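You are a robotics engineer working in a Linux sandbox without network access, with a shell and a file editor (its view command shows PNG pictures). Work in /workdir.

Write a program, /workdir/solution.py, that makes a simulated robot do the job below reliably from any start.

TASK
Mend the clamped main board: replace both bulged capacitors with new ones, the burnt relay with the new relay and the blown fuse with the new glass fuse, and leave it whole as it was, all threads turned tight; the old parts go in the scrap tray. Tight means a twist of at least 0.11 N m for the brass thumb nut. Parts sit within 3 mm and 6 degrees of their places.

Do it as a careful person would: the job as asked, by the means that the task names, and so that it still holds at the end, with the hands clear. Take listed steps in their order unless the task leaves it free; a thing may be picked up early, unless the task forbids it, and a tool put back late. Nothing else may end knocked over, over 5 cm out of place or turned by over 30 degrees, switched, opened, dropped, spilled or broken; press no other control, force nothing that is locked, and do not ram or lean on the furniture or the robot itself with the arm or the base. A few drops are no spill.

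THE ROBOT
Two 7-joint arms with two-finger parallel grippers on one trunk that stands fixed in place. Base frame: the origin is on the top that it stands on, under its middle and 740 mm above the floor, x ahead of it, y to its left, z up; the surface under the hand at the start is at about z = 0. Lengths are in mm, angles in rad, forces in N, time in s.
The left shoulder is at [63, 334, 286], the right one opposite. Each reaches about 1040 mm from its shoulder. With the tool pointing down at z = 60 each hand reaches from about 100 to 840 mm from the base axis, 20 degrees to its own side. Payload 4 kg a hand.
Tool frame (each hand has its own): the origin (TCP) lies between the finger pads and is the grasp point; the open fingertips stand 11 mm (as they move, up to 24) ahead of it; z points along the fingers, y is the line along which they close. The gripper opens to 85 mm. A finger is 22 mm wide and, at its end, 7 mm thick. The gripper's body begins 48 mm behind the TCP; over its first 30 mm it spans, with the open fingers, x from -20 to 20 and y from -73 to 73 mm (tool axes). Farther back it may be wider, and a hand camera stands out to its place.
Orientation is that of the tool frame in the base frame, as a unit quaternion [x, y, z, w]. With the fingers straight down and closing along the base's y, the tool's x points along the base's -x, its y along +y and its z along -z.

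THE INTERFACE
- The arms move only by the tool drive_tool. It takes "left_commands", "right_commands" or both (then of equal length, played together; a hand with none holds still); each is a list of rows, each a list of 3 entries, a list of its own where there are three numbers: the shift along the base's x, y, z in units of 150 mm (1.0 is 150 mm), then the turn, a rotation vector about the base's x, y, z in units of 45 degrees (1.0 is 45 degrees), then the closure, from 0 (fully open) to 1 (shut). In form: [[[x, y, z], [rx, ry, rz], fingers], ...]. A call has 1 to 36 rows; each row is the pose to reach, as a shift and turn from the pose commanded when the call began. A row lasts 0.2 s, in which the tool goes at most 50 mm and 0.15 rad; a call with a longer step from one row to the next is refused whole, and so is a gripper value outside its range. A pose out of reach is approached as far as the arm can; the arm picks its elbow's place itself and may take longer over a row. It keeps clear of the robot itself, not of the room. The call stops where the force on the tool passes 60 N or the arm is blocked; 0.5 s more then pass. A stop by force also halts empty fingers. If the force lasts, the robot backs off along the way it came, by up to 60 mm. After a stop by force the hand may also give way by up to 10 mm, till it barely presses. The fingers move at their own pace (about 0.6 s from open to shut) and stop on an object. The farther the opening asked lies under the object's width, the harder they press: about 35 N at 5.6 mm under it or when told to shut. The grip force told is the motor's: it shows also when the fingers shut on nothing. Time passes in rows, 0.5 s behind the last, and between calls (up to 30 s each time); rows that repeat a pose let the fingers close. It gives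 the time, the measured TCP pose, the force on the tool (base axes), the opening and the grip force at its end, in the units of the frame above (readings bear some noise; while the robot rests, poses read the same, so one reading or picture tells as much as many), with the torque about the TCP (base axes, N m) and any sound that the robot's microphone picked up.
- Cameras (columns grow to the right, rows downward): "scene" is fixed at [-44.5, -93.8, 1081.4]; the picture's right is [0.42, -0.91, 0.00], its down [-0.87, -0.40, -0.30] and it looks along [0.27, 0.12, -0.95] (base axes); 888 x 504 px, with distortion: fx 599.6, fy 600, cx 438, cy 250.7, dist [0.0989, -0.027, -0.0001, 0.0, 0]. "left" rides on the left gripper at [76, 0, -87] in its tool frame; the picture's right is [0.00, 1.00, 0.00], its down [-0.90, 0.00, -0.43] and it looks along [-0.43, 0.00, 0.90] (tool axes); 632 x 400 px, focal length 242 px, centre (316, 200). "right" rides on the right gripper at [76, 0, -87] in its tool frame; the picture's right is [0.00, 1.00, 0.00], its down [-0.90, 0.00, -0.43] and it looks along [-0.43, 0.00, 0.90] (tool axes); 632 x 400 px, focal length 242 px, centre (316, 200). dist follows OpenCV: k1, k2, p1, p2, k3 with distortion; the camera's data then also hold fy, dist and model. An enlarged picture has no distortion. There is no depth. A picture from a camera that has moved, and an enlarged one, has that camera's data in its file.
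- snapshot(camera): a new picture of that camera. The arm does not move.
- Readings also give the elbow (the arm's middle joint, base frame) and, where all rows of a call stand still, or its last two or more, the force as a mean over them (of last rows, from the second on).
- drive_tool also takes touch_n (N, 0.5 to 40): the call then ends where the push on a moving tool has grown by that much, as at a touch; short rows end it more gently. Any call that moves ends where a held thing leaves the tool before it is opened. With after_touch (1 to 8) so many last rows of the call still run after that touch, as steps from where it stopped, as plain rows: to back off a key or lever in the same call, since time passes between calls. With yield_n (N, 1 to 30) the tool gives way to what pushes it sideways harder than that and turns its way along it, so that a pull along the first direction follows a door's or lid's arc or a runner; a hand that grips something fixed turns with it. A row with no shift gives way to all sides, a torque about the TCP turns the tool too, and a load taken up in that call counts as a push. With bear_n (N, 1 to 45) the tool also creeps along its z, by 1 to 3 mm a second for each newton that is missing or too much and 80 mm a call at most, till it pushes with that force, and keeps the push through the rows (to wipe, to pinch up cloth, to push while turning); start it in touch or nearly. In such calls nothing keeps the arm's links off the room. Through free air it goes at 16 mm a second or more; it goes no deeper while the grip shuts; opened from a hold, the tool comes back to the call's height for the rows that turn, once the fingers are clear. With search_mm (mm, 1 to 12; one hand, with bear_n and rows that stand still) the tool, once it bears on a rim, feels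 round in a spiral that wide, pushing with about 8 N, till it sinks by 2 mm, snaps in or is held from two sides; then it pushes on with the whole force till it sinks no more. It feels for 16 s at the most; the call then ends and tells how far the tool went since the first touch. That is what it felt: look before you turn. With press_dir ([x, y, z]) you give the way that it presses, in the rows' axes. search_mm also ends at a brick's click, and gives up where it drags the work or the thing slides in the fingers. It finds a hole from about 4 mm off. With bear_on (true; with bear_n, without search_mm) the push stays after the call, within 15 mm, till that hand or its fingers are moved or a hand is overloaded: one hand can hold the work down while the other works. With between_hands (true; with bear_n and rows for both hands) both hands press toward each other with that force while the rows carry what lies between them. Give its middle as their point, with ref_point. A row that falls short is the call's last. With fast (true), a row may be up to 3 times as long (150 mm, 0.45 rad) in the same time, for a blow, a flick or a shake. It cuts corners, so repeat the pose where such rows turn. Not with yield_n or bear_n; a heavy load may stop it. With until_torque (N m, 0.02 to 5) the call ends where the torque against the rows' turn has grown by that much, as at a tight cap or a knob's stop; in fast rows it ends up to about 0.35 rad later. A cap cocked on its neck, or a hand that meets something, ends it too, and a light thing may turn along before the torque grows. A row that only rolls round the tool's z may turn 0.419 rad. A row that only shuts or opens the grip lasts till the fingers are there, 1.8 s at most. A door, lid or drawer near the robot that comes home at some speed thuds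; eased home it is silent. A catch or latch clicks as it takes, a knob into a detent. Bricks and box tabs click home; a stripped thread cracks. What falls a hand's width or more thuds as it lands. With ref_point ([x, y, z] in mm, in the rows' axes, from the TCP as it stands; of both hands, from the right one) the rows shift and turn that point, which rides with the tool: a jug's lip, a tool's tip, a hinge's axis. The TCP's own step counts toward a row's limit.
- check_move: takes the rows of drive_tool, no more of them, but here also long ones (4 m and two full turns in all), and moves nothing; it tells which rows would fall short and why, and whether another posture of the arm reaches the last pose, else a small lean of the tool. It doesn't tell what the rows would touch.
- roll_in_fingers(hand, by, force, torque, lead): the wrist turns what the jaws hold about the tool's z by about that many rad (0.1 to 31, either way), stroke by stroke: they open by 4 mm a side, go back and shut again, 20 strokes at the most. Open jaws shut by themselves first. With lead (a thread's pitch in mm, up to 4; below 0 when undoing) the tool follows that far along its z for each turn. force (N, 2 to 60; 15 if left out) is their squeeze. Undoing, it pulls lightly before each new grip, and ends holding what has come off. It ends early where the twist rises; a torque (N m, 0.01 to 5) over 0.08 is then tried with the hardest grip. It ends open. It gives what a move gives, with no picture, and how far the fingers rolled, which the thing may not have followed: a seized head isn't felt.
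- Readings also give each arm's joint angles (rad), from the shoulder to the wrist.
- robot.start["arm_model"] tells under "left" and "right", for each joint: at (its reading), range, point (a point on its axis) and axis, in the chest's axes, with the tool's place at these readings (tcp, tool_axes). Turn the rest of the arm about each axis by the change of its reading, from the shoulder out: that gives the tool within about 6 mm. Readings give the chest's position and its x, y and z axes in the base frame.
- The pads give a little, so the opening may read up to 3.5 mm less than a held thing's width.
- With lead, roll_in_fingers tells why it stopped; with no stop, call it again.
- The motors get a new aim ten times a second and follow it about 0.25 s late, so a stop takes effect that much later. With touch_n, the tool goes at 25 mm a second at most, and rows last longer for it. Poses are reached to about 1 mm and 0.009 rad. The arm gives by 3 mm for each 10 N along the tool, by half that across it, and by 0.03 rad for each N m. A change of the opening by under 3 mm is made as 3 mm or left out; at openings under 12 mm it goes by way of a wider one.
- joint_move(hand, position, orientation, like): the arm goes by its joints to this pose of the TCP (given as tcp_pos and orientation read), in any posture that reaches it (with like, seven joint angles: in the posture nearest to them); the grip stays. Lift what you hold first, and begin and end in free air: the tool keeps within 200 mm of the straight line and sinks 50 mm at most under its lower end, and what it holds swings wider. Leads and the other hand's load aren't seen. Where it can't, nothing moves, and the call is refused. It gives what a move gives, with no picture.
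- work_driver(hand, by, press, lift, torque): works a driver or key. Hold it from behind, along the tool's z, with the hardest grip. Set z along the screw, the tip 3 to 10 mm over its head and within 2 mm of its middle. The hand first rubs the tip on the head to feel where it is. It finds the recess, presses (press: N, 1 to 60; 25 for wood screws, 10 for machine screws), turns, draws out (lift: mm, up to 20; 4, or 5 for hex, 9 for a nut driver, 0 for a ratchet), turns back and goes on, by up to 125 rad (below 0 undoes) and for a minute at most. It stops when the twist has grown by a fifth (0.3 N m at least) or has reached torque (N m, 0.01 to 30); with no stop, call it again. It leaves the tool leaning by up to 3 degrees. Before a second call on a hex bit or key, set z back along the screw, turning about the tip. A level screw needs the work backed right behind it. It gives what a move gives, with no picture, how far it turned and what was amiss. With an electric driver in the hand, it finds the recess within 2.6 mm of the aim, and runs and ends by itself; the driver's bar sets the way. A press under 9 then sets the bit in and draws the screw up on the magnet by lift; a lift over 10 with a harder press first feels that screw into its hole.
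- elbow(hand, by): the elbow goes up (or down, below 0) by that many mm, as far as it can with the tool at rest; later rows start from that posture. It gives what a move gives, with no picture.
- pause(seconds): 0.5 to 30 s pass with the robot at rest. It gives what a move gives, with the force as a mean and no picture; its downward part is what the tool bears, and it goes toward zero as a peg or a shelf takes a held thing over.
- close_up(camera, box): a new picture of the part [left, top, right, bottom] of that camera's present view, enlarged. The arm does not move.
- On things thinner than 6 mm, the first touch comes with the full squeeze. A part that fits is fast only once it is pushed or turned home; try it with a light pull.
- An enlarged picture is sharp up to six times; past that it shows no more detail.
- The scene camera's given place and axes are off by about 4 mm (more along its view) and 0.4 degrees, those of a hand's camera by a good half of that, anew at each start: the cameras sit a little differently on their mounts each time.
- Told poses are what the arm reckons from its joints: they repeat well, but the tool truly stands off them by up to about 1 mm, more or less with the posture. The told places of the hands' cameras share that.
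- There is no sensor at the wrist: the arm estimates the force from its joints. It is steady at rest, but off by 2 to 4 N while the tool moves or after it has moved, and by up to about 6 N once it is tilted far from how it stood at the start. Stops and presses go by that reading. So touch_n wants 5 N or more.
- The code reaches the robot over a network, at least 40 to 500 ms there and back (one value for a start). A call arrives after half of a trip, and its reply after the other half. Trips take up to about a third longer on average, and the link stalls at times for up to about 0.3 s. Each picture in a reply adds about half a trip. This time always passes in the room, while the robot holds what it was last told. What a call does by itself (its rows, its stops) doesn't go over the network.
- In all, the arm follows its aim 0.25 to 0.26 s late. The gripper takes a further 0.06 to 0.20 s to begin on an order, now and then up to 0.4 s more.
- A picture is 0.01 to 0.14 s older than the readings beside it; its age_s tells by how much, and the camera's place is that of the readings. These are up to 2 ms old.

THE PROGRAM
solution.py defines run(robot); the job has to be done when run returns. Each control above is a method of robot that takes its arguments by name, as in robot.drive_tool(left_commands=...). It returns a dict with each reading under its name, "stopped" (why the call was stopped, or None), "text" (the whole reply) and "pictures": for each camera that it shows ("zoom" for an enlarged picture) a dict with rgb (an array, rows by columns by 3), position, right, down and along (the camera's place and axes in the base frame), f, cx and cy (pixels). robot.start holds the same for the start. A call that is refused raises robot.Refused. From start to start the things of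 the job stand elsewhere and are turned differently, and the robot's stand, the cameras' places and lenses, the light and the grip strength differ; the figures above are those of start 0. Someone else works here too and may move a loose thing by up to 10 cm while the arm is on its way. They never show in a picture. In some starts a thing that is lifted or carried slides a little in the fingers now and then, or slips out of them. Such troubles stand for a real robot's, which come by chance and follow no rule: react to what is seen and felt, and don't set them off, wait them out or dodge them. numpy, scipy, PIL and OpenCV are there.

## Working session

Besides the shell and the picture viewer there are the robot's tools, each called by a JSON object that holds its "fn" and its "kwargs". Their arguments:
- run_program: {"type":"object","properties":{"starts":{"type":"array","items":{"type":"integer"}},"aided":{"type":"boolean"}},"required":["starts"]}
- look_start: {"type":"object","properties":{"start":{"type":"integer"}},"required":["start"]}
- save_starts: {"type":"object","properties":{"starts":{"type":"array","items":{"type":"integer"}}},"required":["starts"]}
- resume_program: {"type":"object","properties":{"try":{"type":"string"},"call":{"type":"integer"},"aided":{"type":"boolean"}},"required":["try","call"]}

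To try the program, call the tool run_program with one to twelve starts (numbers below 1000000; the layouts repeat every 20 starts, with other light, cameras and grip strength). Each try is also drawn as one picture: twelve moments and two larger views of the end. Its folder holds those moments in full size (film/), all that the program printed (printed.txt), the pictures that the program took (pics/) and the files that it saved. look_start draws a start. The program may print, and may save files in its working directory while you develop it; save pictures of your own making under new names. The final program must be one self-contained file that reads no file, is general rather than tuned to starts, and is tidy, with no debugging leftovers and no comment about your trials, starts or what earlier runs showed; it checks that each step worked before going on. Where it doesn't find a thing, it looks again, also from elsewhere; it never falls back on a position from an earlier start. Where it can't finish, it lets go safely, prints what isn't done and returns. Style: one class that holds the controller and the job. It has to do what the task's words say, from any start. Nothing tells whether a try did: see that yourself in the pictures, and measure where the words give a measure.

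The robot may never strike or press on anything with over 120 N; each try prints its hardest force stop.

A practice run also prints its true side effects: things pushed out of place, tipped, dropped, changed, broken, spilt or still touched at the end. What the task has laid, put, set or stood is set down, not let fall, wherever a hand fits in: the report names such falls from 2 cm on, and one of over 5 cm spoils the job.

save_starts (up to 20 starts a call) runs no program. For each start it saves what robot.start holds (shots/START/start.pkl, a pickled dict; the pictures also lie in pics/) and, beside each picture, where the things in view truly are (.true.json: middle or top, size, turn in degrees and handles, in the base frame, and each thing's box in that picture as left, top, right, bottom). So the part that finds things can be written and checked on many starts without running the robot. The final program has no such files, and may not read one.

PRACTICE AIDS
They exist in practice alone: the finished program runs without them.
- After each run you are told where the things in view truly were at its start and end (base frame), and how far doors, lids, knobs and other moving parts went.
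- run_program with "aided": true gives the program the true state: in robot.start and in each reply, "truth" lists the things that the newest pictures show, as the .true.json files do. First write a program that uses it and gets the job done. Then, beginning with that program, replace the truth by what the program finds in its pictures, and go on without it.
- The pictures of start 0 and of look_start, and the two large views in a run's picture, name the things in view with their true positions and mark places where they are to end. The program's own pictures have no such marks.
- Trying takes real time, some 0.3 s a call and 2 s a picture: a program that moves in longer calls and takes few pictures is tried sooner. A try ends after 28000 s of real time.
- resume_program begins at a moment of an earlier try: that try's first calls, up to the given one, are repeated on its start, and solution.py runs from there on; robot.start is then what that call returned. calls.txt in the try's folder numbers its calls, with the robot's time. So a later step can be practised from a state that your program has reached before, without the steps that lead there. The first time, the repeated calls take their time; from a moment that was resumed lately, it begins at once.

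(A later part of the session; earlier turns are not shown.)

View /workdir/v/sc0.png

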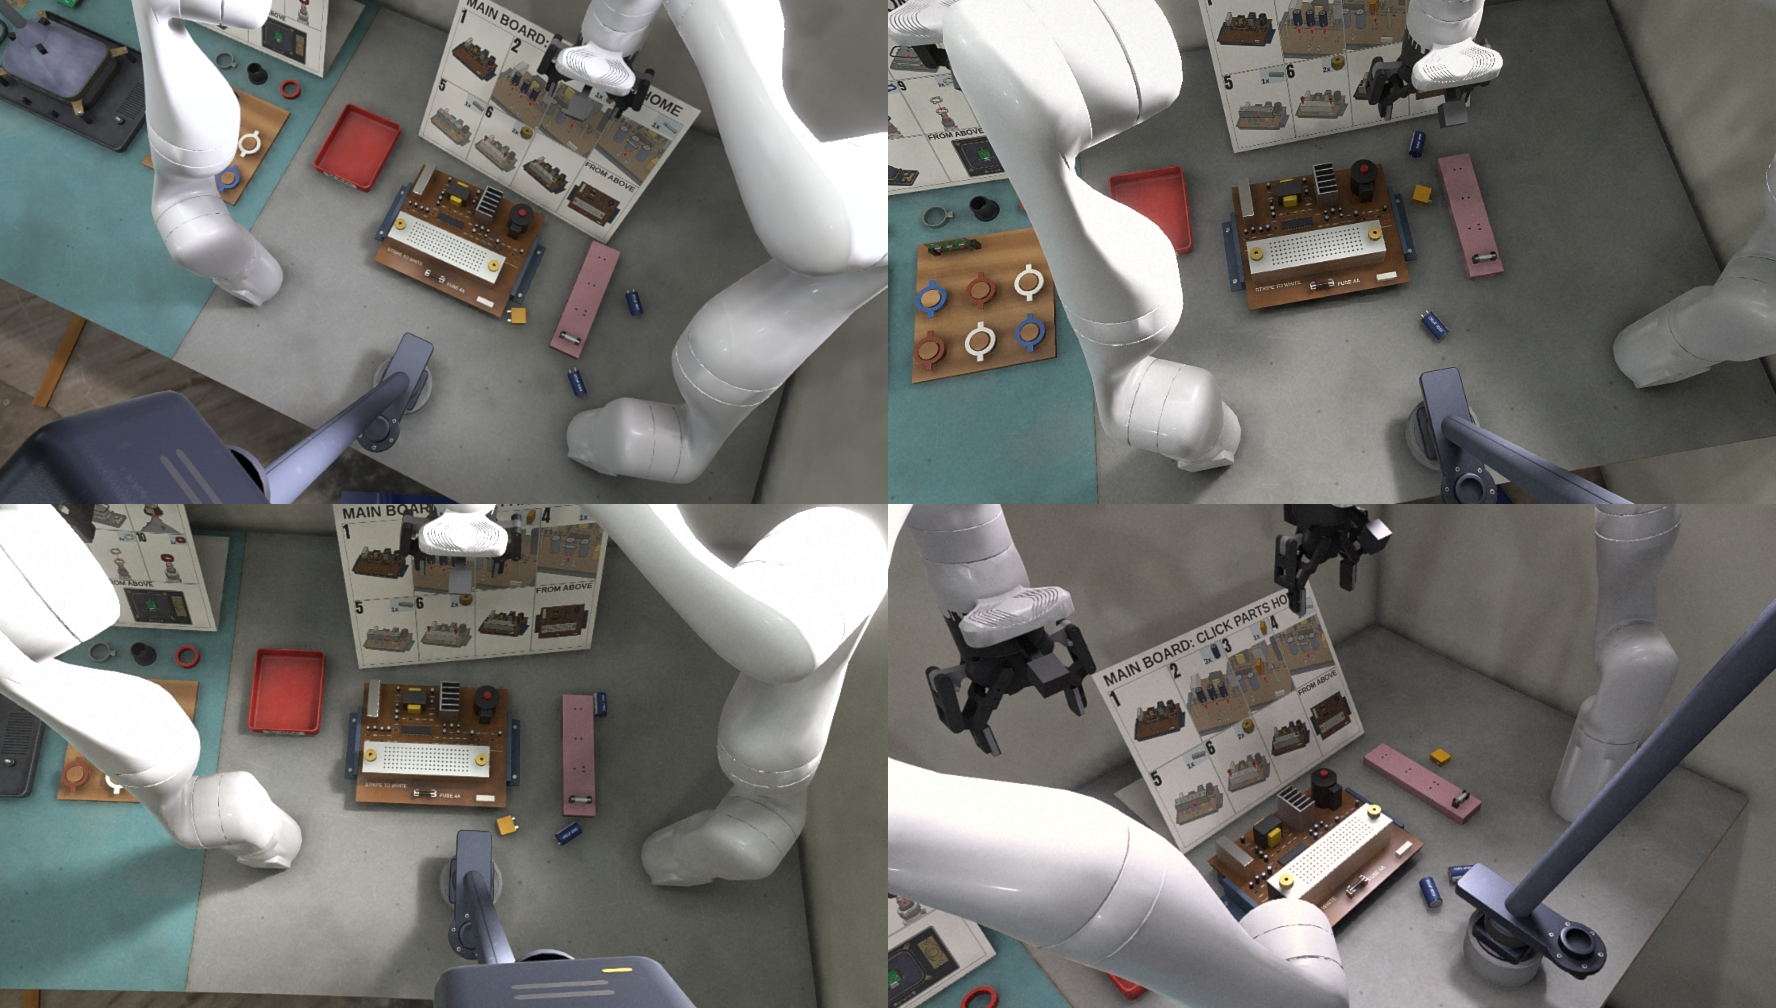

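View /workdir/v/sc4.png

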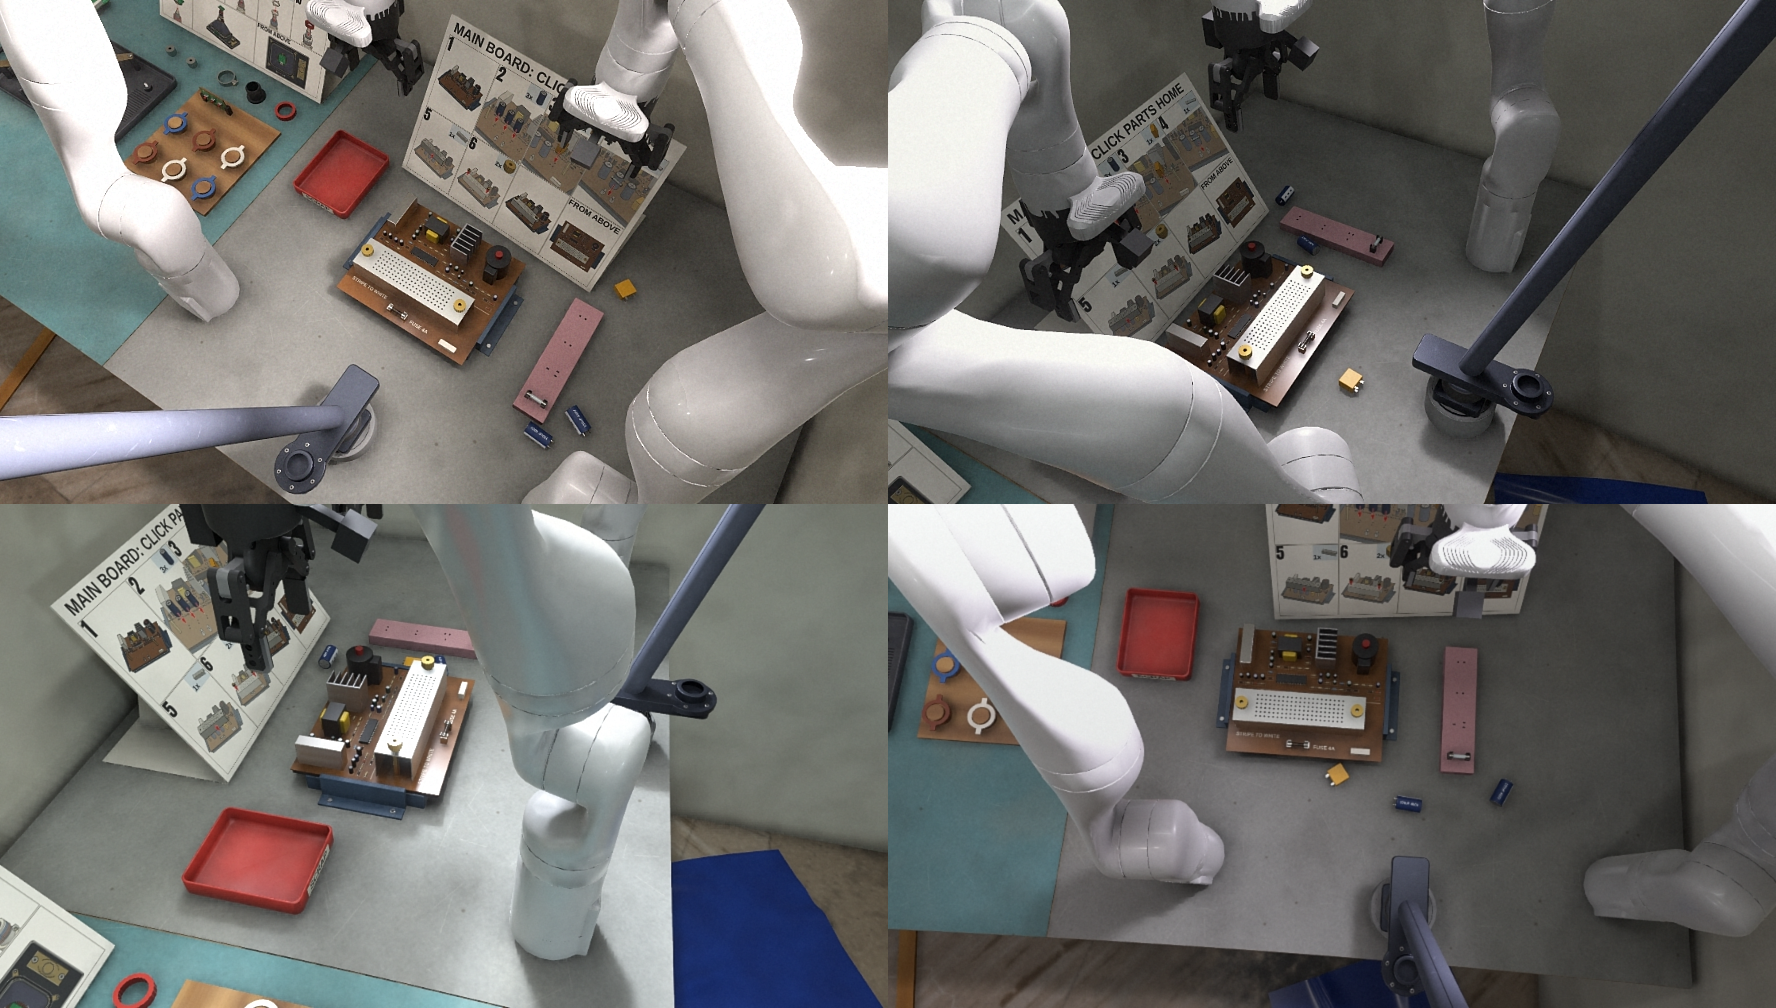

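View /workdir/v/sc12.png

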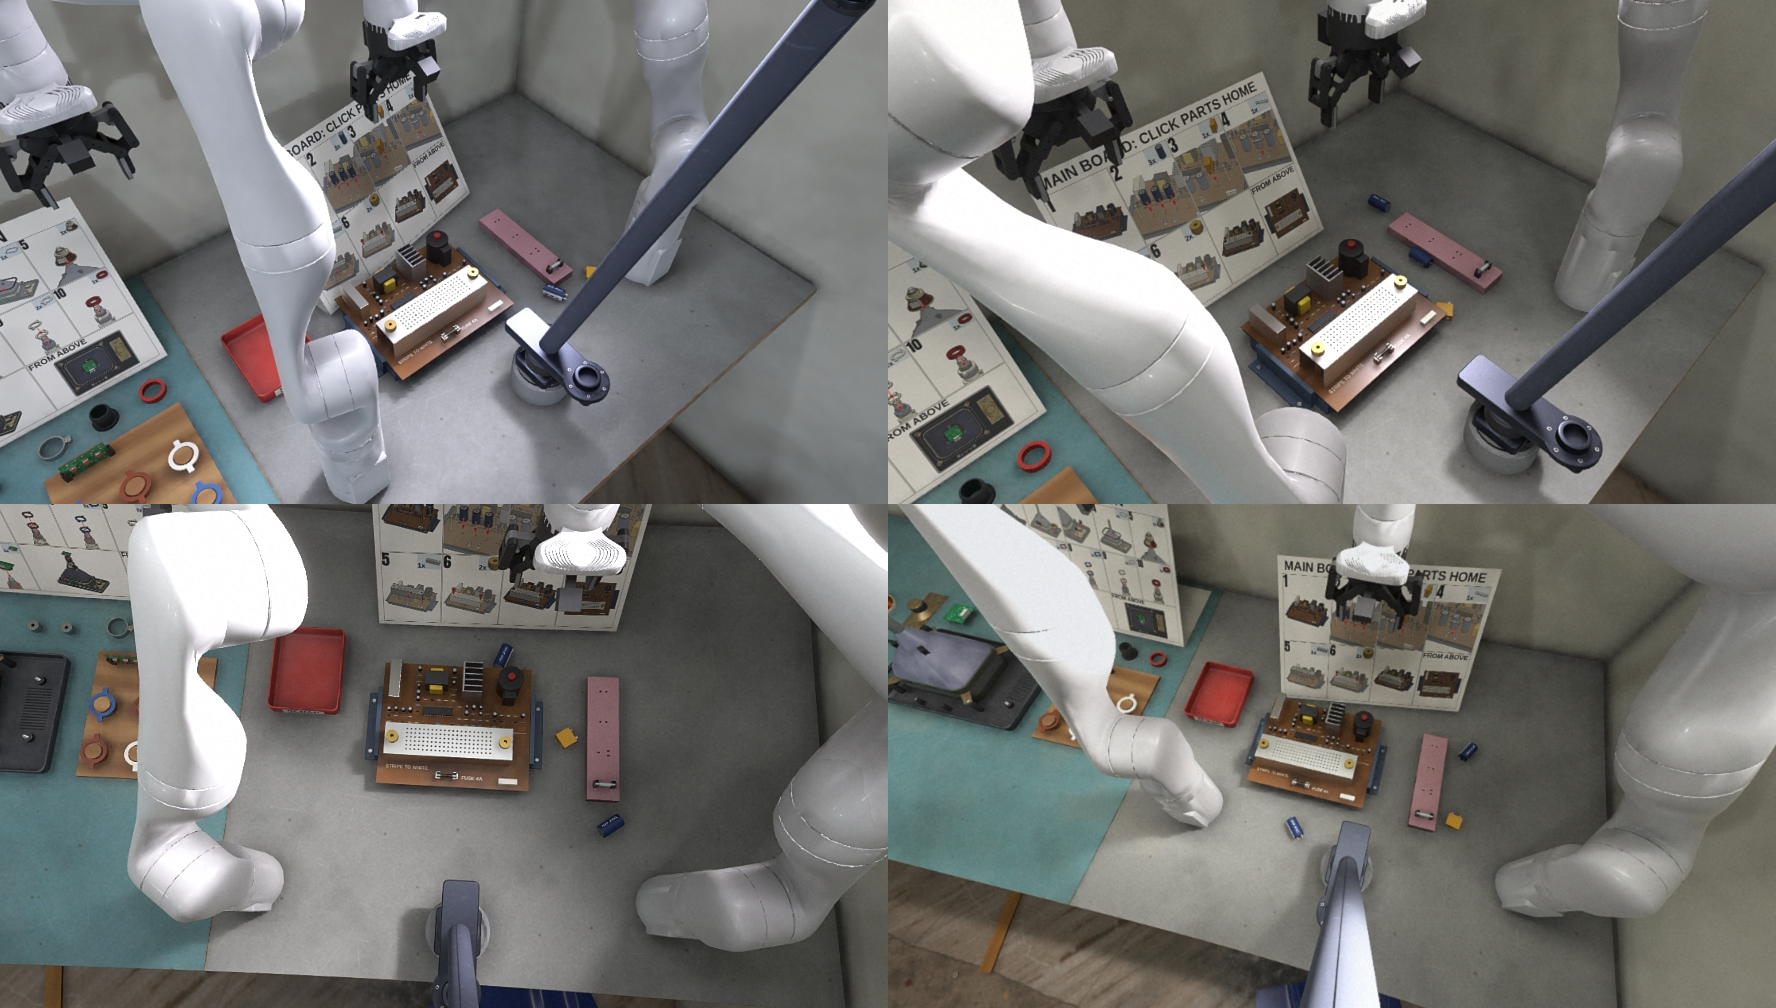

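```bash
cd /workdir && cat > base.py <<'E'
import numpy as np, cv2, json, pickle
from scipy.spatial.transform import Rotation as Rot

def RZ(deg): return Rot.from_euler('z',deg,degrees=True).as_matrix()
def RY(deg): return Rot.from_euler('y',deg,degrees=True).as_matrix()
def RX(deg): return Rot.from_euler('x',deg,degrees=True).as_matrix()
DOWN=np.diag([-1.,1,-1])
class B:
    def __init__(s,robot):
        s.r=robot; s.last=robot.start
        s.p={};s.R={};s.g={}
        for h in('left','right'):
            s.p[h]=np.array(s.last[h+'_tcp_pos'],float); s.R[h]=Rot.from_quat(s.last[h+'_orientation']).as_matrix(); s.g[h]=1-min(s.last[h+'_opening'],85)/85
            if s.last[h+'_gripper_force']>3: s.g[h]=1.
        s.n=0
    def sync(s,h):
        s.p[h]=np.array(s.last[h+'_tcp_pos'],float); s.R[h]=Rot.from_quat(s.last[h+'_orientation']).as_matrix()
    def move(s,h,p=None,R=None,g=None,step=40,rstep=0.14,hold=0,show=False,**kw):
        p=s.p[h] if p is None else np.array(p,float); R=s.R[h] if R is None else R
        if g is not None: s.g[h]=g
        d=p-s.p[h]; rv=Rot.from_matrix(R@s.R[h].T).as_rotvec()
        n=int(max(1,np.ceil(np.linalg.norm(d)/step),np.ceil(np.linalg.norm(rv)/rstep)))
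        if n+hold>36:
            k=30/n
            s.move(h,s.p[h]+d*k,Rot.from_rotvec(rv*k).as_matrix()@s.R[h],step=step*1.01,rstep=rstep*1.01,**kw)
            return s.move(h,p,R,step=step,rstep=rstep,hold=hold,show=show,**kw)
        rows=[[list(d*(i+1)/n/150),list(rv*(i+1)/n/(np.pi/4)),s.g[h]] for i in range(n)]
        rows+= [rows[-1]]*hold
        s.last=s.r.drive_tool(**{h+'_commands':rows},**kw)
        s.p[h]=p;s.R[h]=R
        if s.last['stopped']: s.sync(h)
        L=s.last
        print(h,'t',L['t'],'cmd',np.round(p,1),'at',L[h+'_tcp_pos'],'F',L[h+'_wrist_force'],'T',L[h+'_wrist_torque'],'op',L[h+'_opening'],L[h+'_gripper_force'],'stop',L['stopped'],'pics',list(L.get('pictures',{})))
        if show: print(L['text'])
        return s.last
    def save(s,name,pic):
        cv2.imwrite(name+'.png',pic['rgb'][...,::-1])
        json.dump({k:(v.tolist() if hasattr(v,'tolist') else v) for k,v in pic.items() if k!='rgb'},open(name+'.json','w'))
    def snap(s,cam,name=None):
        r=s.r.snapshot(camera=cam); pic=r['pictures'][cam]
        if name: s.save(name,pic)
        return pic
    def zoom(s,cam,box,name=None):
        r=s.r.close_up(camera=cam,box=[int(v) for v in box]); pic=r['pictures']['zoom']
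        if name: s.save(name,pic)
        return pic
    def proj(s,pic,P):
        d=np.asarray(P,float)-pic['position']; z=d@pic['along']
        return np.stack([pic['cx']+pic['f']*(d@pic['right'])/z,pic['cy']+pic['f']*(d@pic['down'])/z],-1)
    def zoom_at(s,cam,pic,P,size,name=None):
        u,v=s.proj(pic,P); z=(np.asarray(P)-pic['position'])@pic['along']; w=size/z*pic['f']/2
        H,W=pic['rgb'].shape[:2]
        return s.zoom(cam,[max(0,u-w*1.5),max(0,v-w),min(W,u+w*1.5),min(H,v+w)],name)
    def truth(s,name,rep=None):
        return [t for t in (rep or s.r.start)['truth'] if t['name']==name]
E
cat > e1.py <<'E'
def run(robot):
    b=B(robot)
    print(robot.start['truth'])
    print([a for a in dir(robot) if not a.startswith('_')])
    pic=b.snap('right','r0')
    b.zoom('right',[110,90,360,260],'leaf_a')
    b.zoom('right',[330,90,580,260],'leaf_b')
    b.zoom('right',[130,170,380,330],'leaf_c')
    b.zoom('right',[330,170,580,330],'leaf_d')
    b.move('right',[300,30,230],show=True)
    pic=b.snap('right','r1')
    b.zoom_at('right',pic,[240,30,60],150,'board')
    b.zoom_at('right',pic,[191,30,46],50,'fuse')
    b.zoom_at('right',pic,[240,-59,90],50,'nut')
    b.move('right',[270,-230,140])
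    pic=b.snap('right','r2')
    b.zoom_at('right',pic,[194,-230,31],60,'newfuse')
    b.zoom_at('right',pic,[309,-311,11],70,'cap1')
    b.zoom_at('right',pic,[196,-131,11],70,'relay')
    b.zoom_at('right',pic,[280,-230,20],120,'foam')
    b.move('right',[200,-230,140])
    pic=b.snap('right','r3')
    b.zoom_at('right',pic,[194,-230,31],60,'newfuse2')
    b.zoom_at('right',pic,[134,-269,11],70,'cap2')
    b.zoom_at('right',pic,[196,-131,11],70,'relay2')
    b.snap('scene','s1')
    b.zoom('scene',[320,310,480,470],'mast')
E
cat base.py e1.py > solution.py
```

```text
(no output)
```

{"fn": "run_program", "kwargs": {"starts": [0], "aided": true}}

```text
start 0: the program ran to its end; ended at 9 s after 23 calls; force stops 0; side effects: none; picture: runs/002_start0/film.png
truly, at the start (base frame, mm): shield cover middle [240.0, 30.0, 60.0], turned -90.0 degrees; filter capacitor middle [309.0, -311.0, 11.0], turned 36.0 degrees; filter capacitor middle [134.0, -269.0, 11.0], turned 42.0 degrees; relay middle [196.0, -131.0, 7.0], turned 106.0 degrees; glass fuse middle [194.0, -230.0, 31.0], turned -90.0 degrees; brass thumb nut middle [240.0, 119.0, 90.0], turned -90.0 degrees; brass thumb nut middle [240.0, -59.0, 90.0], turned -90.0 degrees; blown fuse middle [191.0, 30.0, 46.0], turned -90.0 degrees; scrap top [370.0, 280.0, 4.0], turned -90.0 degrees; main board leaflet middle [516.0, -33.0, 133.0], turned -98.0 degrees; lock ring middle [430.0, 465.0, 6.0], turned -90.0 degrees; television leaflet middle [578.0, 630.0, 133.0], turned -90.0 degrees; magnet sleeve middle [430.0, 540.0, 15.0], turned -90.0 degrees; scrap tray middle [370.0, 280.0, 14.0], turned -90.0 degrees; six-pole ring middle [285.0, 470.0, 21.0], turned -90.0 degrees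; button board middle [361.0, 580.0, 28.0], turned -90.0 degrees
truly, at the end (base frame, mm): shield cover middle [240.0, 30.0, 60.0], turned -90.0 degrees; filter capacitor middle [309.0, -311.0, 11.0], turned 36.0 degrees; filter capacitor middle [134.0, -269.0, 11.0], turned 42.0 degrees; relay middle [196.0, -131.0, 7.0], turned 106.0 degrees; glass fuse middle [194.0, -230.0, 31.0], turned -90.0 degrees; brass thumb nut middle [240.0, 119.0, 90.0], turned -90.0 degrees; brass thumb nut middle [240.0, -59.0, 90.0], turned -90.0 degrees; burnt relay middle [240.0, -24.0, 45.0], turned -90.0 degrees; blown fuse middle [191.0, 30.0, 46.0], turned -90.0 degrees; scrap top [370.0, 280.0, 4.0], turned -90.0 degrees; lock ring middle [430.0, 465.0, 6.0], turned -90.0 degrees; main board leaflet middle [516.0, -33.0, 133.0], turned -98.0 degrees; television leaflet middle [578.0, 630.0, 133.0], turned -90.0 degrees; magnet sleeve middle [430.0, 540.0, 15.0], turned -90.0 degrees; scrap tray middle [370.0, 280.0, 14.0], turned -90.0 degrees; six-pole ring middle [285.0, 470.0, 21.0], turned -90.0 degrees
 -59.0, 90.0], 'size': [19.0, 18.0, 14.0], 'yaw': -90.0, 'tilt': 0, 'foot_top_z': [83.0, 97.0]}, {'name': 'blown fuse', 'centre': [191.0, 30.0, 46.0], 'size': [32.0, 6.0, 6.0], 'yaw': -90.0, 'tilt': 0, 'foot_top_z': [43.0, 49.0]}, {'name': 'scrap', 'top': [370.0, 280.0, 4.0], 'size': [114.0, 144.0], 'yaw': -90.0}, {'name': 'main board leaflet', 'centre': [516.0, -33.0, 133.0], 'size': [420.0, 193.0, 265.0], 'yaw': -98.0, 'tilt': 0, 'foot_top_z': [0.0, 265.0]}, {'name': 'lock ring', 'centre': [430.0, 465.0, 6.0], 'size': [40.0, 40.0, 11.0], 'yaw': -90.0, 'tilt': 0, 'foot_top_z': [0.0, 11.0]}, {'name': 'television leaflet', 'centre': [578.0, 630.0, 133.0], 'size': [420.0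, 193.0, 265.0], 'yaw': -90.0, 'tilt': 0, 'foot_top_z': [0.0, 265.0]}, {'name': 'magnet sleeve', 'centre': [430.0, 540.0, 15.0], 'size': [38.0, 38.0, 30.0], 'yaw': -90.0, 'tilt': 0, 'foot_top_z': [0.0, 30.0]}, {'name': 'scrap tray', 'centre': [370.0, 280.0, 14.0], 'size': [120.0, 150.0, 28.0], 'yaw': -90.0, 'tilt': 0, 'foot_top_z': [0.0, 28.0]}, {'name': 'six-pole ring', 'centre': [285.0, 470.0, 21.0], 'size': [42.0, 60.0, 3.0], 'yaw': -90.0, 'tilt': 0, 'foot_top_z': [20.0, 23.0]}, {'name': 'button board', 'centre': [361.0, 580.0, 28.0], 'size': [60.0, 9.0, 40.0], 'yaw': -90.0, 'tilt': 1, 'foot_top_z': [8.0, 48.0]}]
['Refused', 'start']
right t 2.9 cmd [300.  30. 230.] at [299.6, 30.1, 229.5] F [-0.8, 1.7, 1.0] T [-0.24, -0.05, 0.02] op 85.3 0.1 stop None pics []
t: 2.9
left_tcp_pos: [481.7, 391.1, 361.8]
left_orientation: [-0.001, 1.0, 0.001, 0.0]
left_wrist_force: [0.0, 0.2, 0.0]
left_wrist_torque: [-0.03, 0.01, -0.01]
left_opening: 85.3
left_gripper_force: 0.0
left_joint angles: [0.606, 0.403, 1.161, 1.391, -0.367, 1.58, -2.625]
left_elbow: [204.9, 240.0, 670.9]
right_tcp_pos: [299.6, 30.1, 229.5]
right_orientation: [0.0, 1.0, -0.001, 0.001]
right_wrist_force: [-0.8, 1.7, 1.0]
right_wrist_torque: [-0.24, -0.05, 0.02]
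right_opening: 85.3
right_gripper_force: 0.1
right_joint angles: [0.649, 0.412, -0.473, 1.651, 0.204, 1.129, 1.967]
right_elbow: [195.9, -234.9, 672.9]
right joints allow a turn about the tool's z of: [6.283, -1.92]
chest position: [-0.1, -0.1, 285.8]
chest axes: [[1.0, 0.0, 0.0], [0.0, 1.0, 0.0], [0.0, 0.0, 1.0]]
right t 5.7 cmd [ 270. -230.  140.] at [269.4, -230.3, 139.2] F [-0.8, 2.7, -1.1] T [-0.44, 0.01, 0.04] op 85.3 0.1 stop None pics []
right t 8.3 cmd [ 200. -230.  140.] at [200.1, -229.8, 140.1] F [0.0, 1.6, -0.4] T [-0.15, 0.2, -0.01] op 85.3 0.1 stop None pics []
```

```bash
cd /workdir && ls runs/002_start0 runs/002_start0/* | head -80; cat runs/002_start0/calls.txt; cat > mont.py <<'E'
import sys
from PIL import Image, ImageDraw
def mont(files,out,cols=2,w=None):
    ims=[Image.open(f).convert('RGB') for f in files]
    if w: ims=[i.resize((w,int(i.height*w/i.width)),Image.LANCZOS) for i in ims]
    W=max(i.width for i in ims);H=max(i.height for i in ims)
    m=Image.new('RGB',(W*cols,H*((len(ims)+cols-1)//cols)))
    for k,(i,f) in enumerate(zip(ims,files)):
        ImageDraw.Draw(i).text((3,3),'/'.join(f.split('/')[-2:]),fill=(255,255,0))
        m.paste(i,((k%cols)*W,(k//cols)*H))
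    m.save(out)
if __name__=='__main__':
    a=sys.argv[1:]
    mont(a[3:],a[0],int(a[1]),int(a[2]) or None)
E
cd runs/002_start0; python3 -c "
from PIL import Image;import glob
for f in sorted(glob.glob('*.png')): print(f,Image.open(f).size)"; cat leaf_a.json
```

```text
runs/002_start0/board.json
runs/002_start0/board.png
runs/002_start0/calls.txt
runs/002_start0/cap1.json
runs/002_start0/cap1.png
runs/002_start0/cap2.json
runs/002_start0/cap2.png
runs/002_start0/film.png
runs/002_start0/foam.json
runs/002_start0/foam.png
runs/002_start0/fuse.json
runs/002_start0/fuse.png
runs/002_start0/leaf_a.json
runs/002_start0/leaf_a.png
runs/002_start0/leaf_b.json
runs/002_start0/leaf_b.png
runs/002_start0/leaf_c.json
runs/002_start0/leaf_c.png
runs/002_start0/leaf_d.json
runs/002_start0/leaf_d.png
runs/002_start0/mast.json
runs/002_start0/mast.png
runs/002_start0/newfuse.json
runs/002_start0/newfuse.png
runs/002_start0/newfuse2.json
runs/002_start0/newfuse2.png
runs/002_start0/nut.json
runs/002_start0/nut.png
runs/002_start0/printed.txt
runs/002_start0/r0.json
runs/002_start0/r0.png
runs/002_start0/r1.json
runs/002_start0/r1.png
runs/002_start0/r2.json
runs/002_start0/r2.png
runs/002_start0/r3.json
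runs/002_start0/r3.png
runs/002_start0/relay.json
runs/002_start0/relay.png
runs/002_start0/relay2.json
runs/002_start0/relay2.png
runs/002_start0/s1.json
runs/002_start0/s1.png
runs/002_start0/solution.py

runs/002_start0:
board.json
board.png
calls.txt
cap1.json
cap1.png
cap2.json
cap2.png
film
film.png
foam.json
foam.png
fuse.json
fuse.png
leaf_a.json
leaf_a.png
leaf_b.json
leaf_b.png
leaf_c.json
leaf_c.png
leaf_d.json
leaf_d.png
mast.json
mast.png
newfuse.json
newfuse.png
newfuse2.json
newfuse2.png
nut.json
nut.png
pics
printed.txt
r0.json
r0.png
r1.json
1 0.1 s snapshot
2 0.3 s close_up
3 0.5 s close_up
4 0.7 s close_up
5 0.9 s close_up
6 2.9 s drive_tool
7 3.0 s snapshot
8 3.2 s close_up
9 3.4 s close_up
10 3.6 s close_up
11 5.7 s drive_tool
12 5.8 s snapshot
13 6.0 s close_up
14 6.2 s close_up
15 6.3 s close_up
16 6.5 s close_up
17 8.3 s drive_tool
18 8.4 s snapshot
19 8.6 s close_up
20 8.8 s close_up
21 8.9 s close_up
22 9.2 s snapshot
23 9.4 s close_up
board.png (632, 400)
cap1.png (632, 400)
cap2.png (632, 400)
film.png (1280, 1000)
foam.png (632, 400)
fuse.png (632, 400)
leaf_a.png (632, 400)
leaf_b.png (632, 400)
leaf_c.png (632, 400)
leaf_d.png (632, 400)
mast.png (888, 505)
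newfuse.png (632, 400)
newfuse2.png (632, 400)
nut.png (632, 400)
r0.png (632, 400)
r1.png (632, 400)
r2.png (632, 400)
r3.png (632, 400)
relay.png (632, 400)
relay2.png (632, 400)
s1.png (888, 504)
{"position": [376.9, -84.3, 408.6], "right": [0.0007, 1.0, -0.0011], "down": [0.9029, -0.0002, 0.4299], "along": [0.4299, -0.0013, -0.9029], "f": 570.4, "cx": 506.6, "cy": 258.8, "age_s": 0.141}
```

```bash
cd /workdir && R=runs/002_start0; python3 -c "
from PIL import Image
for n in 'abcd': Image.open('$R/leaf_%s.png'%n).rotate(180).save('v/leaf_%s.png'%n)
"; python3 mont.py v/a.png 2 900 v/leaf_d.png v/leaf_c.png v/leaf_b.png v/leaf_a.png;  python3 mont.py v/b.png 3 0 $R/{r1,board,fuse,nut,r2,newfuse,cap1,relay,foam,newfuse2,cap2,relay2}.png
```

```text
(no output)
```

View /workdir/v/a.png

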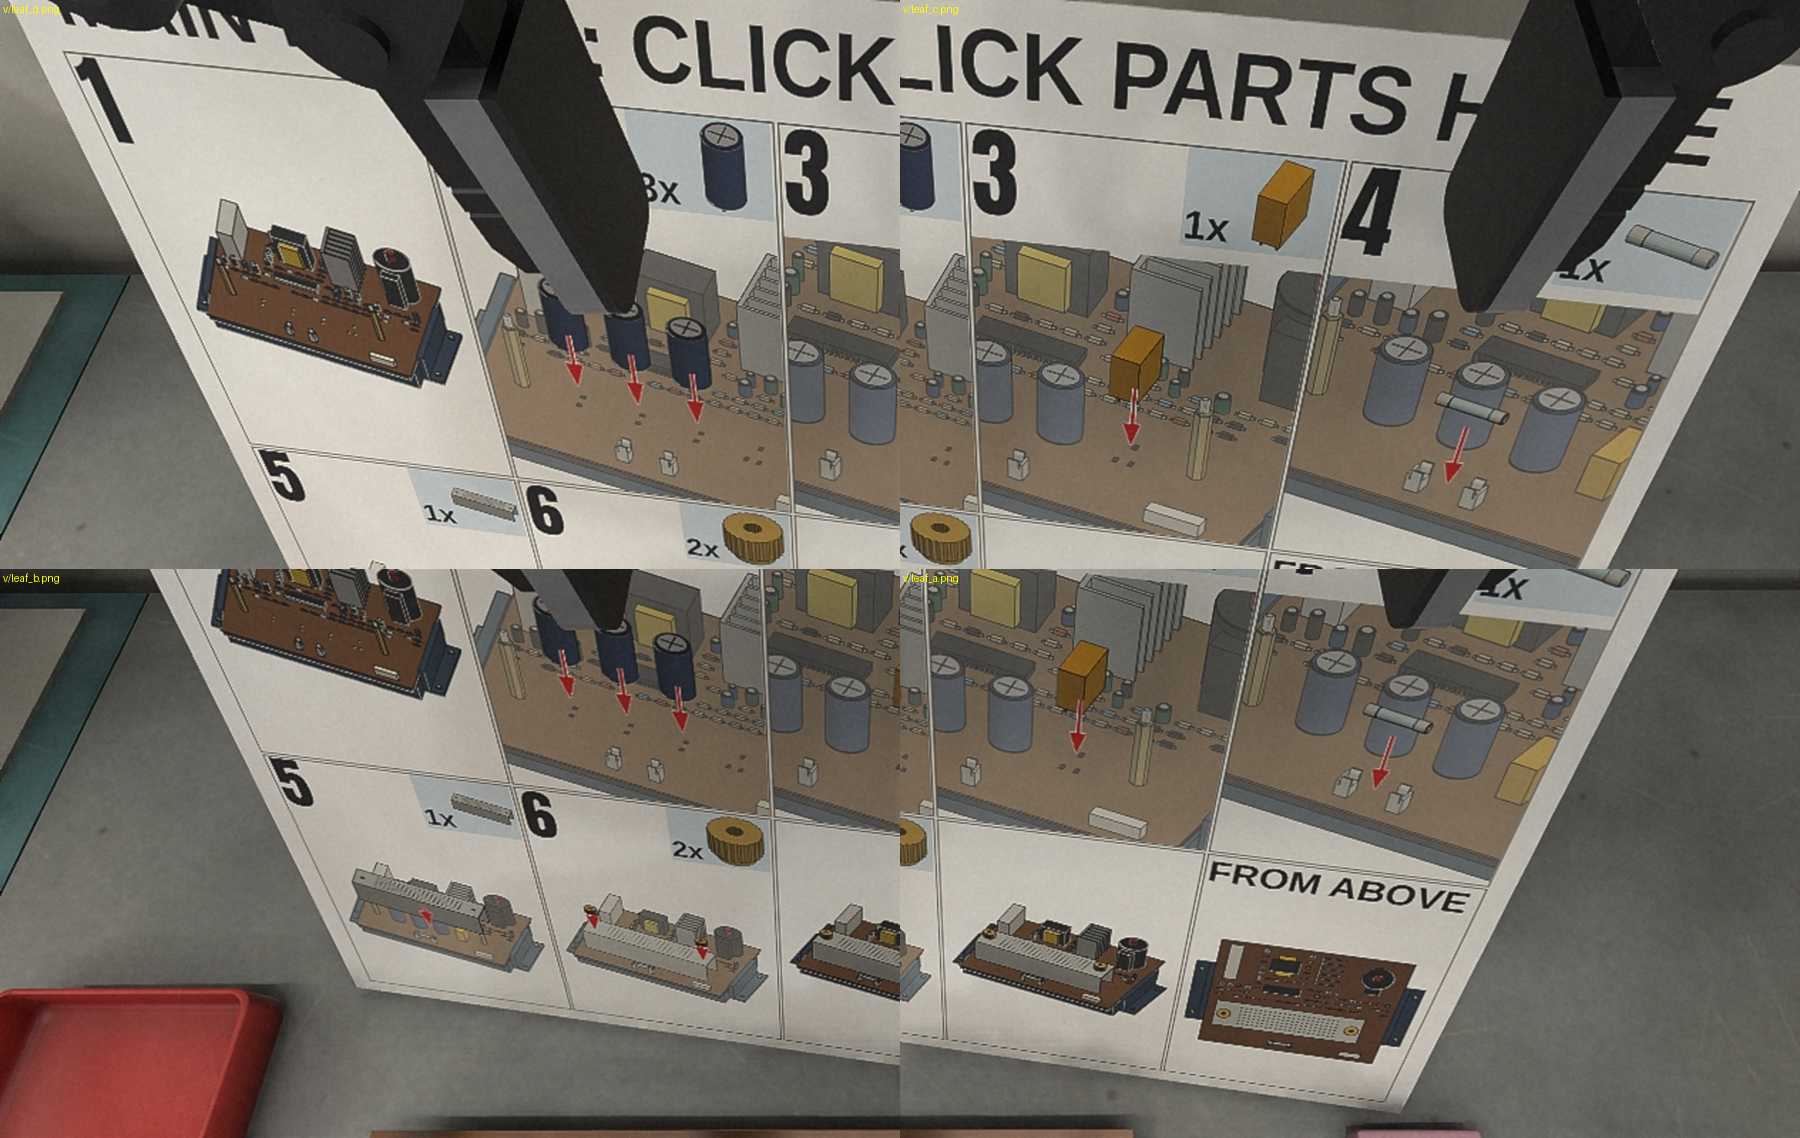

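View /workdir/v/b.png

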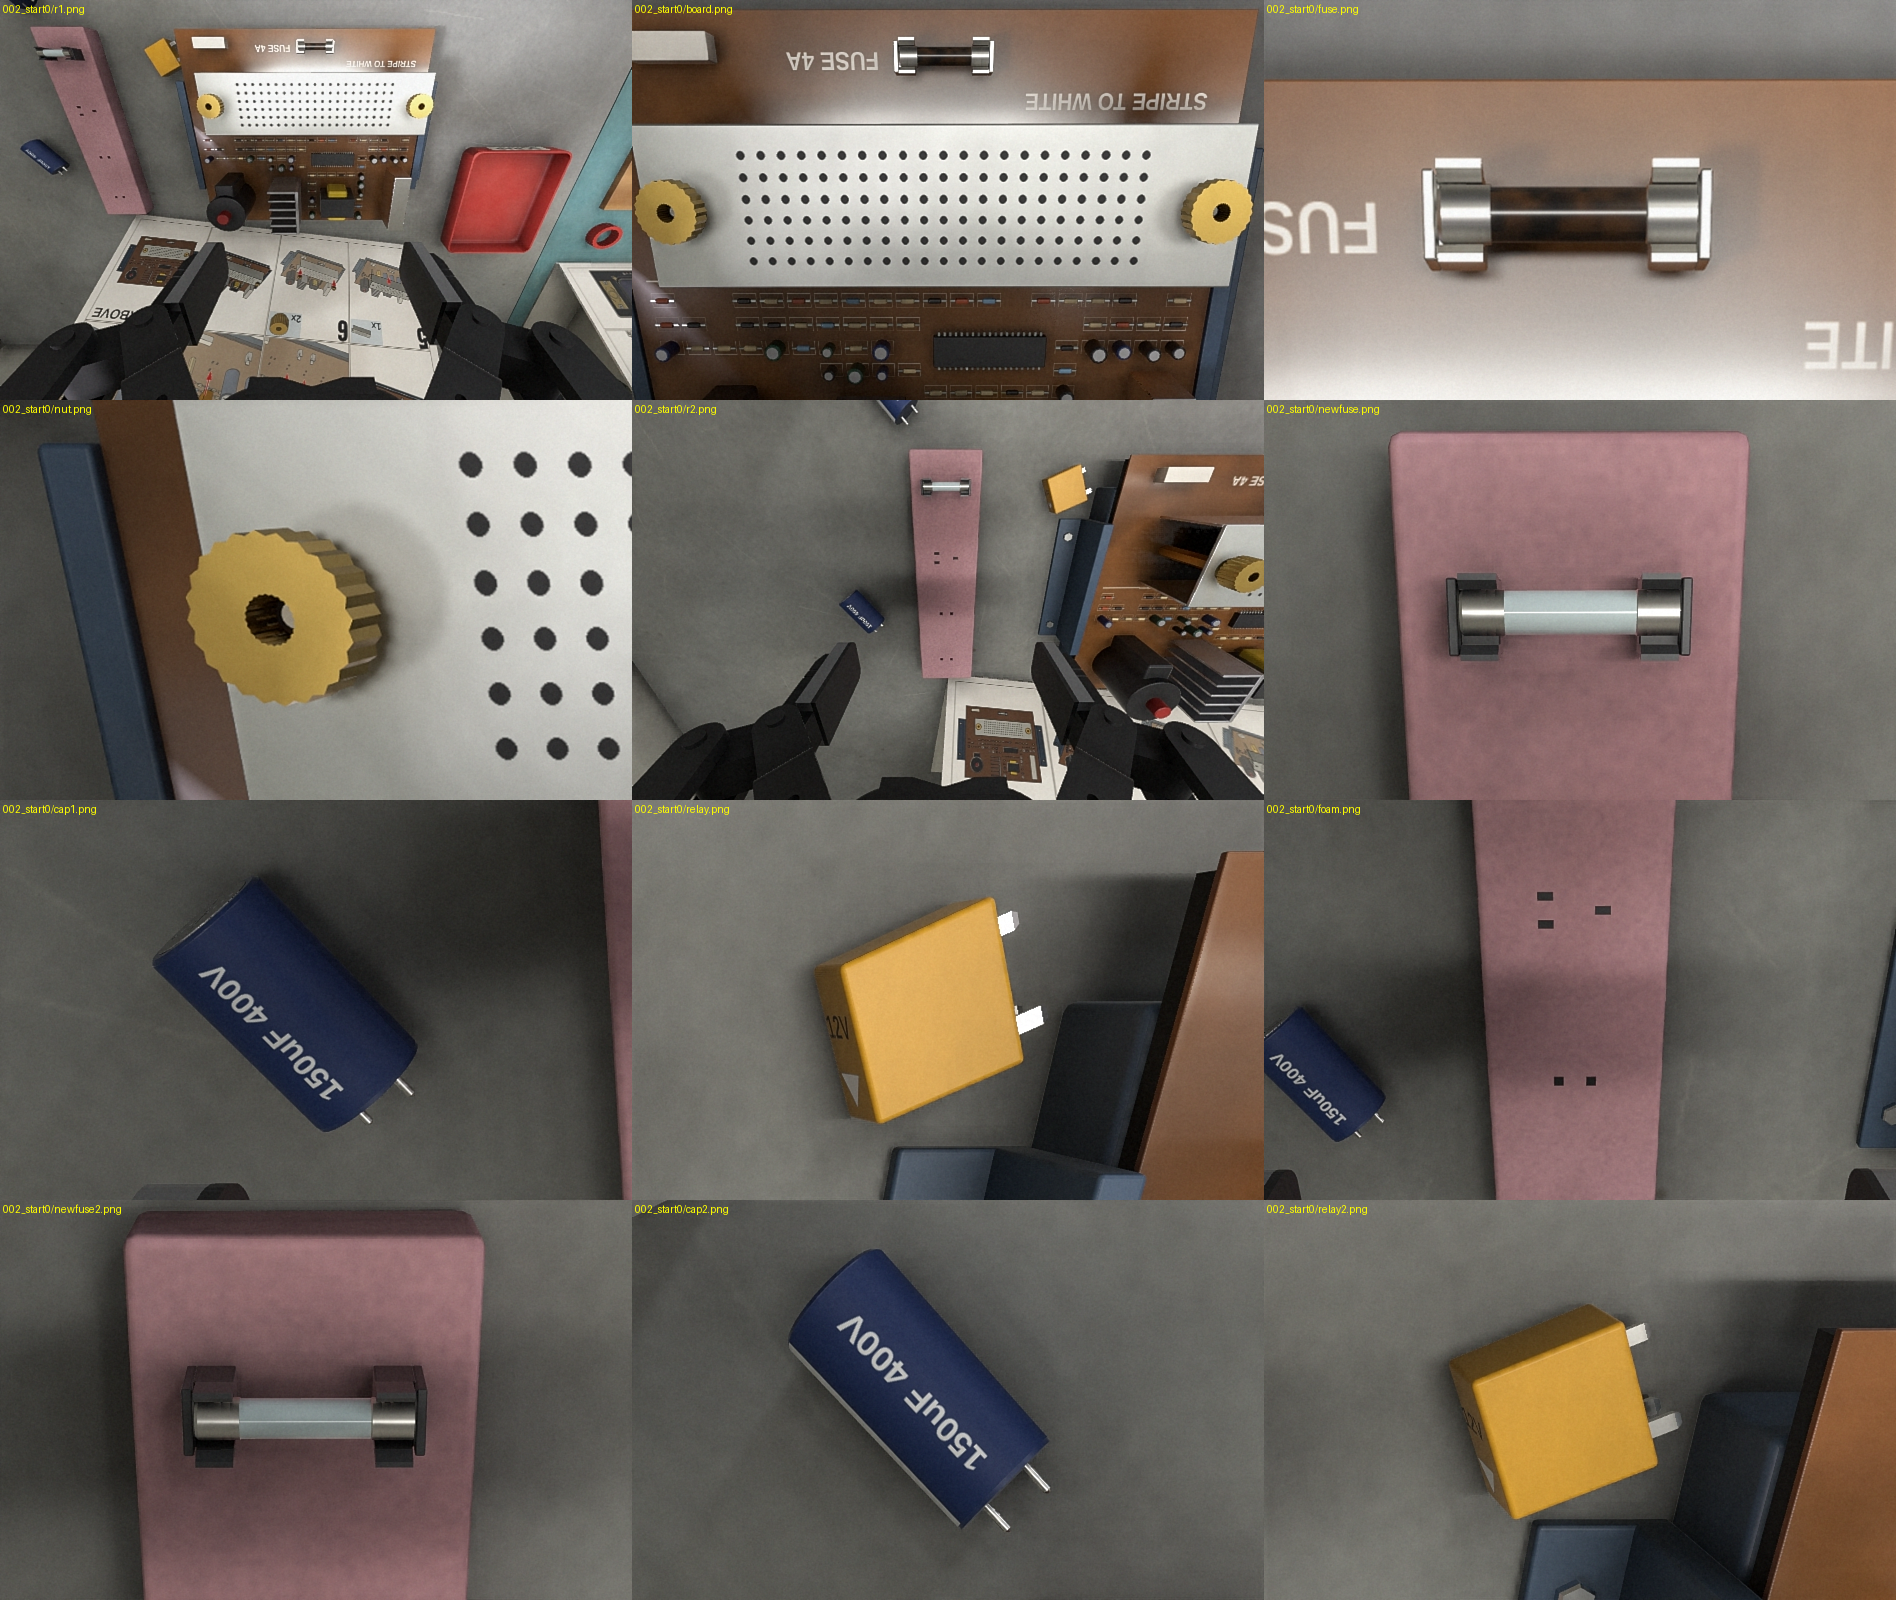

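{"fn": "save_starts", "kwargs": {"starts": [20,21,22,23,24,25,26,27,28,29,32,35,38,40,41,42,1000,1001,50012,50015]}}

```text
shots/20: start.pkl, pics/000_scene.true.json, pics/000_right.true.json, pics/000_left.true.json
shots/21: start.pkl, pics/000_scene.true.json, pics/000_right.true.json, pics/000_left.true.json
shots/22: start.pkl, pics/000_scene.true.json, pics/000_right.true.json, pics/000_left.true.json
shots/23: start.pkl, pics/000_scene.true.json, pics/000_right.true.json, pics/000_left.true.json
shots/24: start.pkl, pics/000_scene.true.json, pics/000_right.true.json, pics/000_left.true.json
shots/25: start.pkl, pics/000_scene.true.json, pics/000_right.true.json, pics/000_left.true.json
shots/26: start.pkl, pics/000_scene.true.json, pics/000_right.true.json, pics/000_left.true.json
shots/27: start.pkl, pics/000_scene.true.json, pics/000_right.true.json, pics/000_left.true.json
shots/28: start.pkl, pics/000_scene.true.json, pics/000_right.true.json, pics/000_left.true.json
shots/29: start.pkl, pics/000_scene.true.json, pics/000_right.true.json, pics/000_left.true.json
shots/32: start.pkl, pics/000_scene.true.json, pics/000_right.true.json, pics/000_left.true.json
shots/35: start.pkl, pics/000_scene.true.json, pics/000_right.true.json, pics/000_left.true.json
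shots/38: start.pkl, pics/000_scene.true.json, pics/000_right.true.json, pics/000_left.true.json
shots/40: start.pkl, pics/000_scene.true.json, pics/000_right.true.json, pics/000_left.true.json
shots/41: start.pkl, pics/000_scene.true.json, pics/000_right.true.json, pics/000_left.true.json
shots/42: start.pkl, pics/000_scene.true.json, pics/000_right.true.json, pics/000_left.true.json
shots/1000: start.pkl, pics/000_scene.true.json, pics/000_right.true.json, pics/000_left.true.json
shots/1001: start.pkl, pics/000_scene.true.json, pics/000_right.true.json, pics/000_left.true.json
shots/50012: start.pkl, pics/000_scene.true.json, pics/000_right.true.json, pics/000_left.true.json
shots/50015: start.pkl, pics/000_scene.true.json, pics/000_right.true.json, pics/000_left.true.json
```

```bash
cd /workdir && cat > e2.py <<'E'
def run(robot):
    b=B(robot)
    h='right'
    b.move(h,[240,-59,140],g=0.6)
    pic=b.snap(h,'n0')
    b.move(h,[240,-59,99],step=20,touch_n=8,show=True)
    pic=b.snap(h,'n1')
    b.zoom(h,[216,170,416,300],'n1z')
    r=robot.roll_in_fingers(hand=h,by=-31,force=30,lead=-1.0,torque=0.3); print(r['text']); b.last=r; b.sync(h)
    b.zoom(h,[216,170,416,300],'n2z')
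    print([t for t in r.get('truth',[]) if 'nut' in t['name']])
    b.snap('scene','s1')
E
cat base.py e2.py > solution.py
```

```text
(no output)
```

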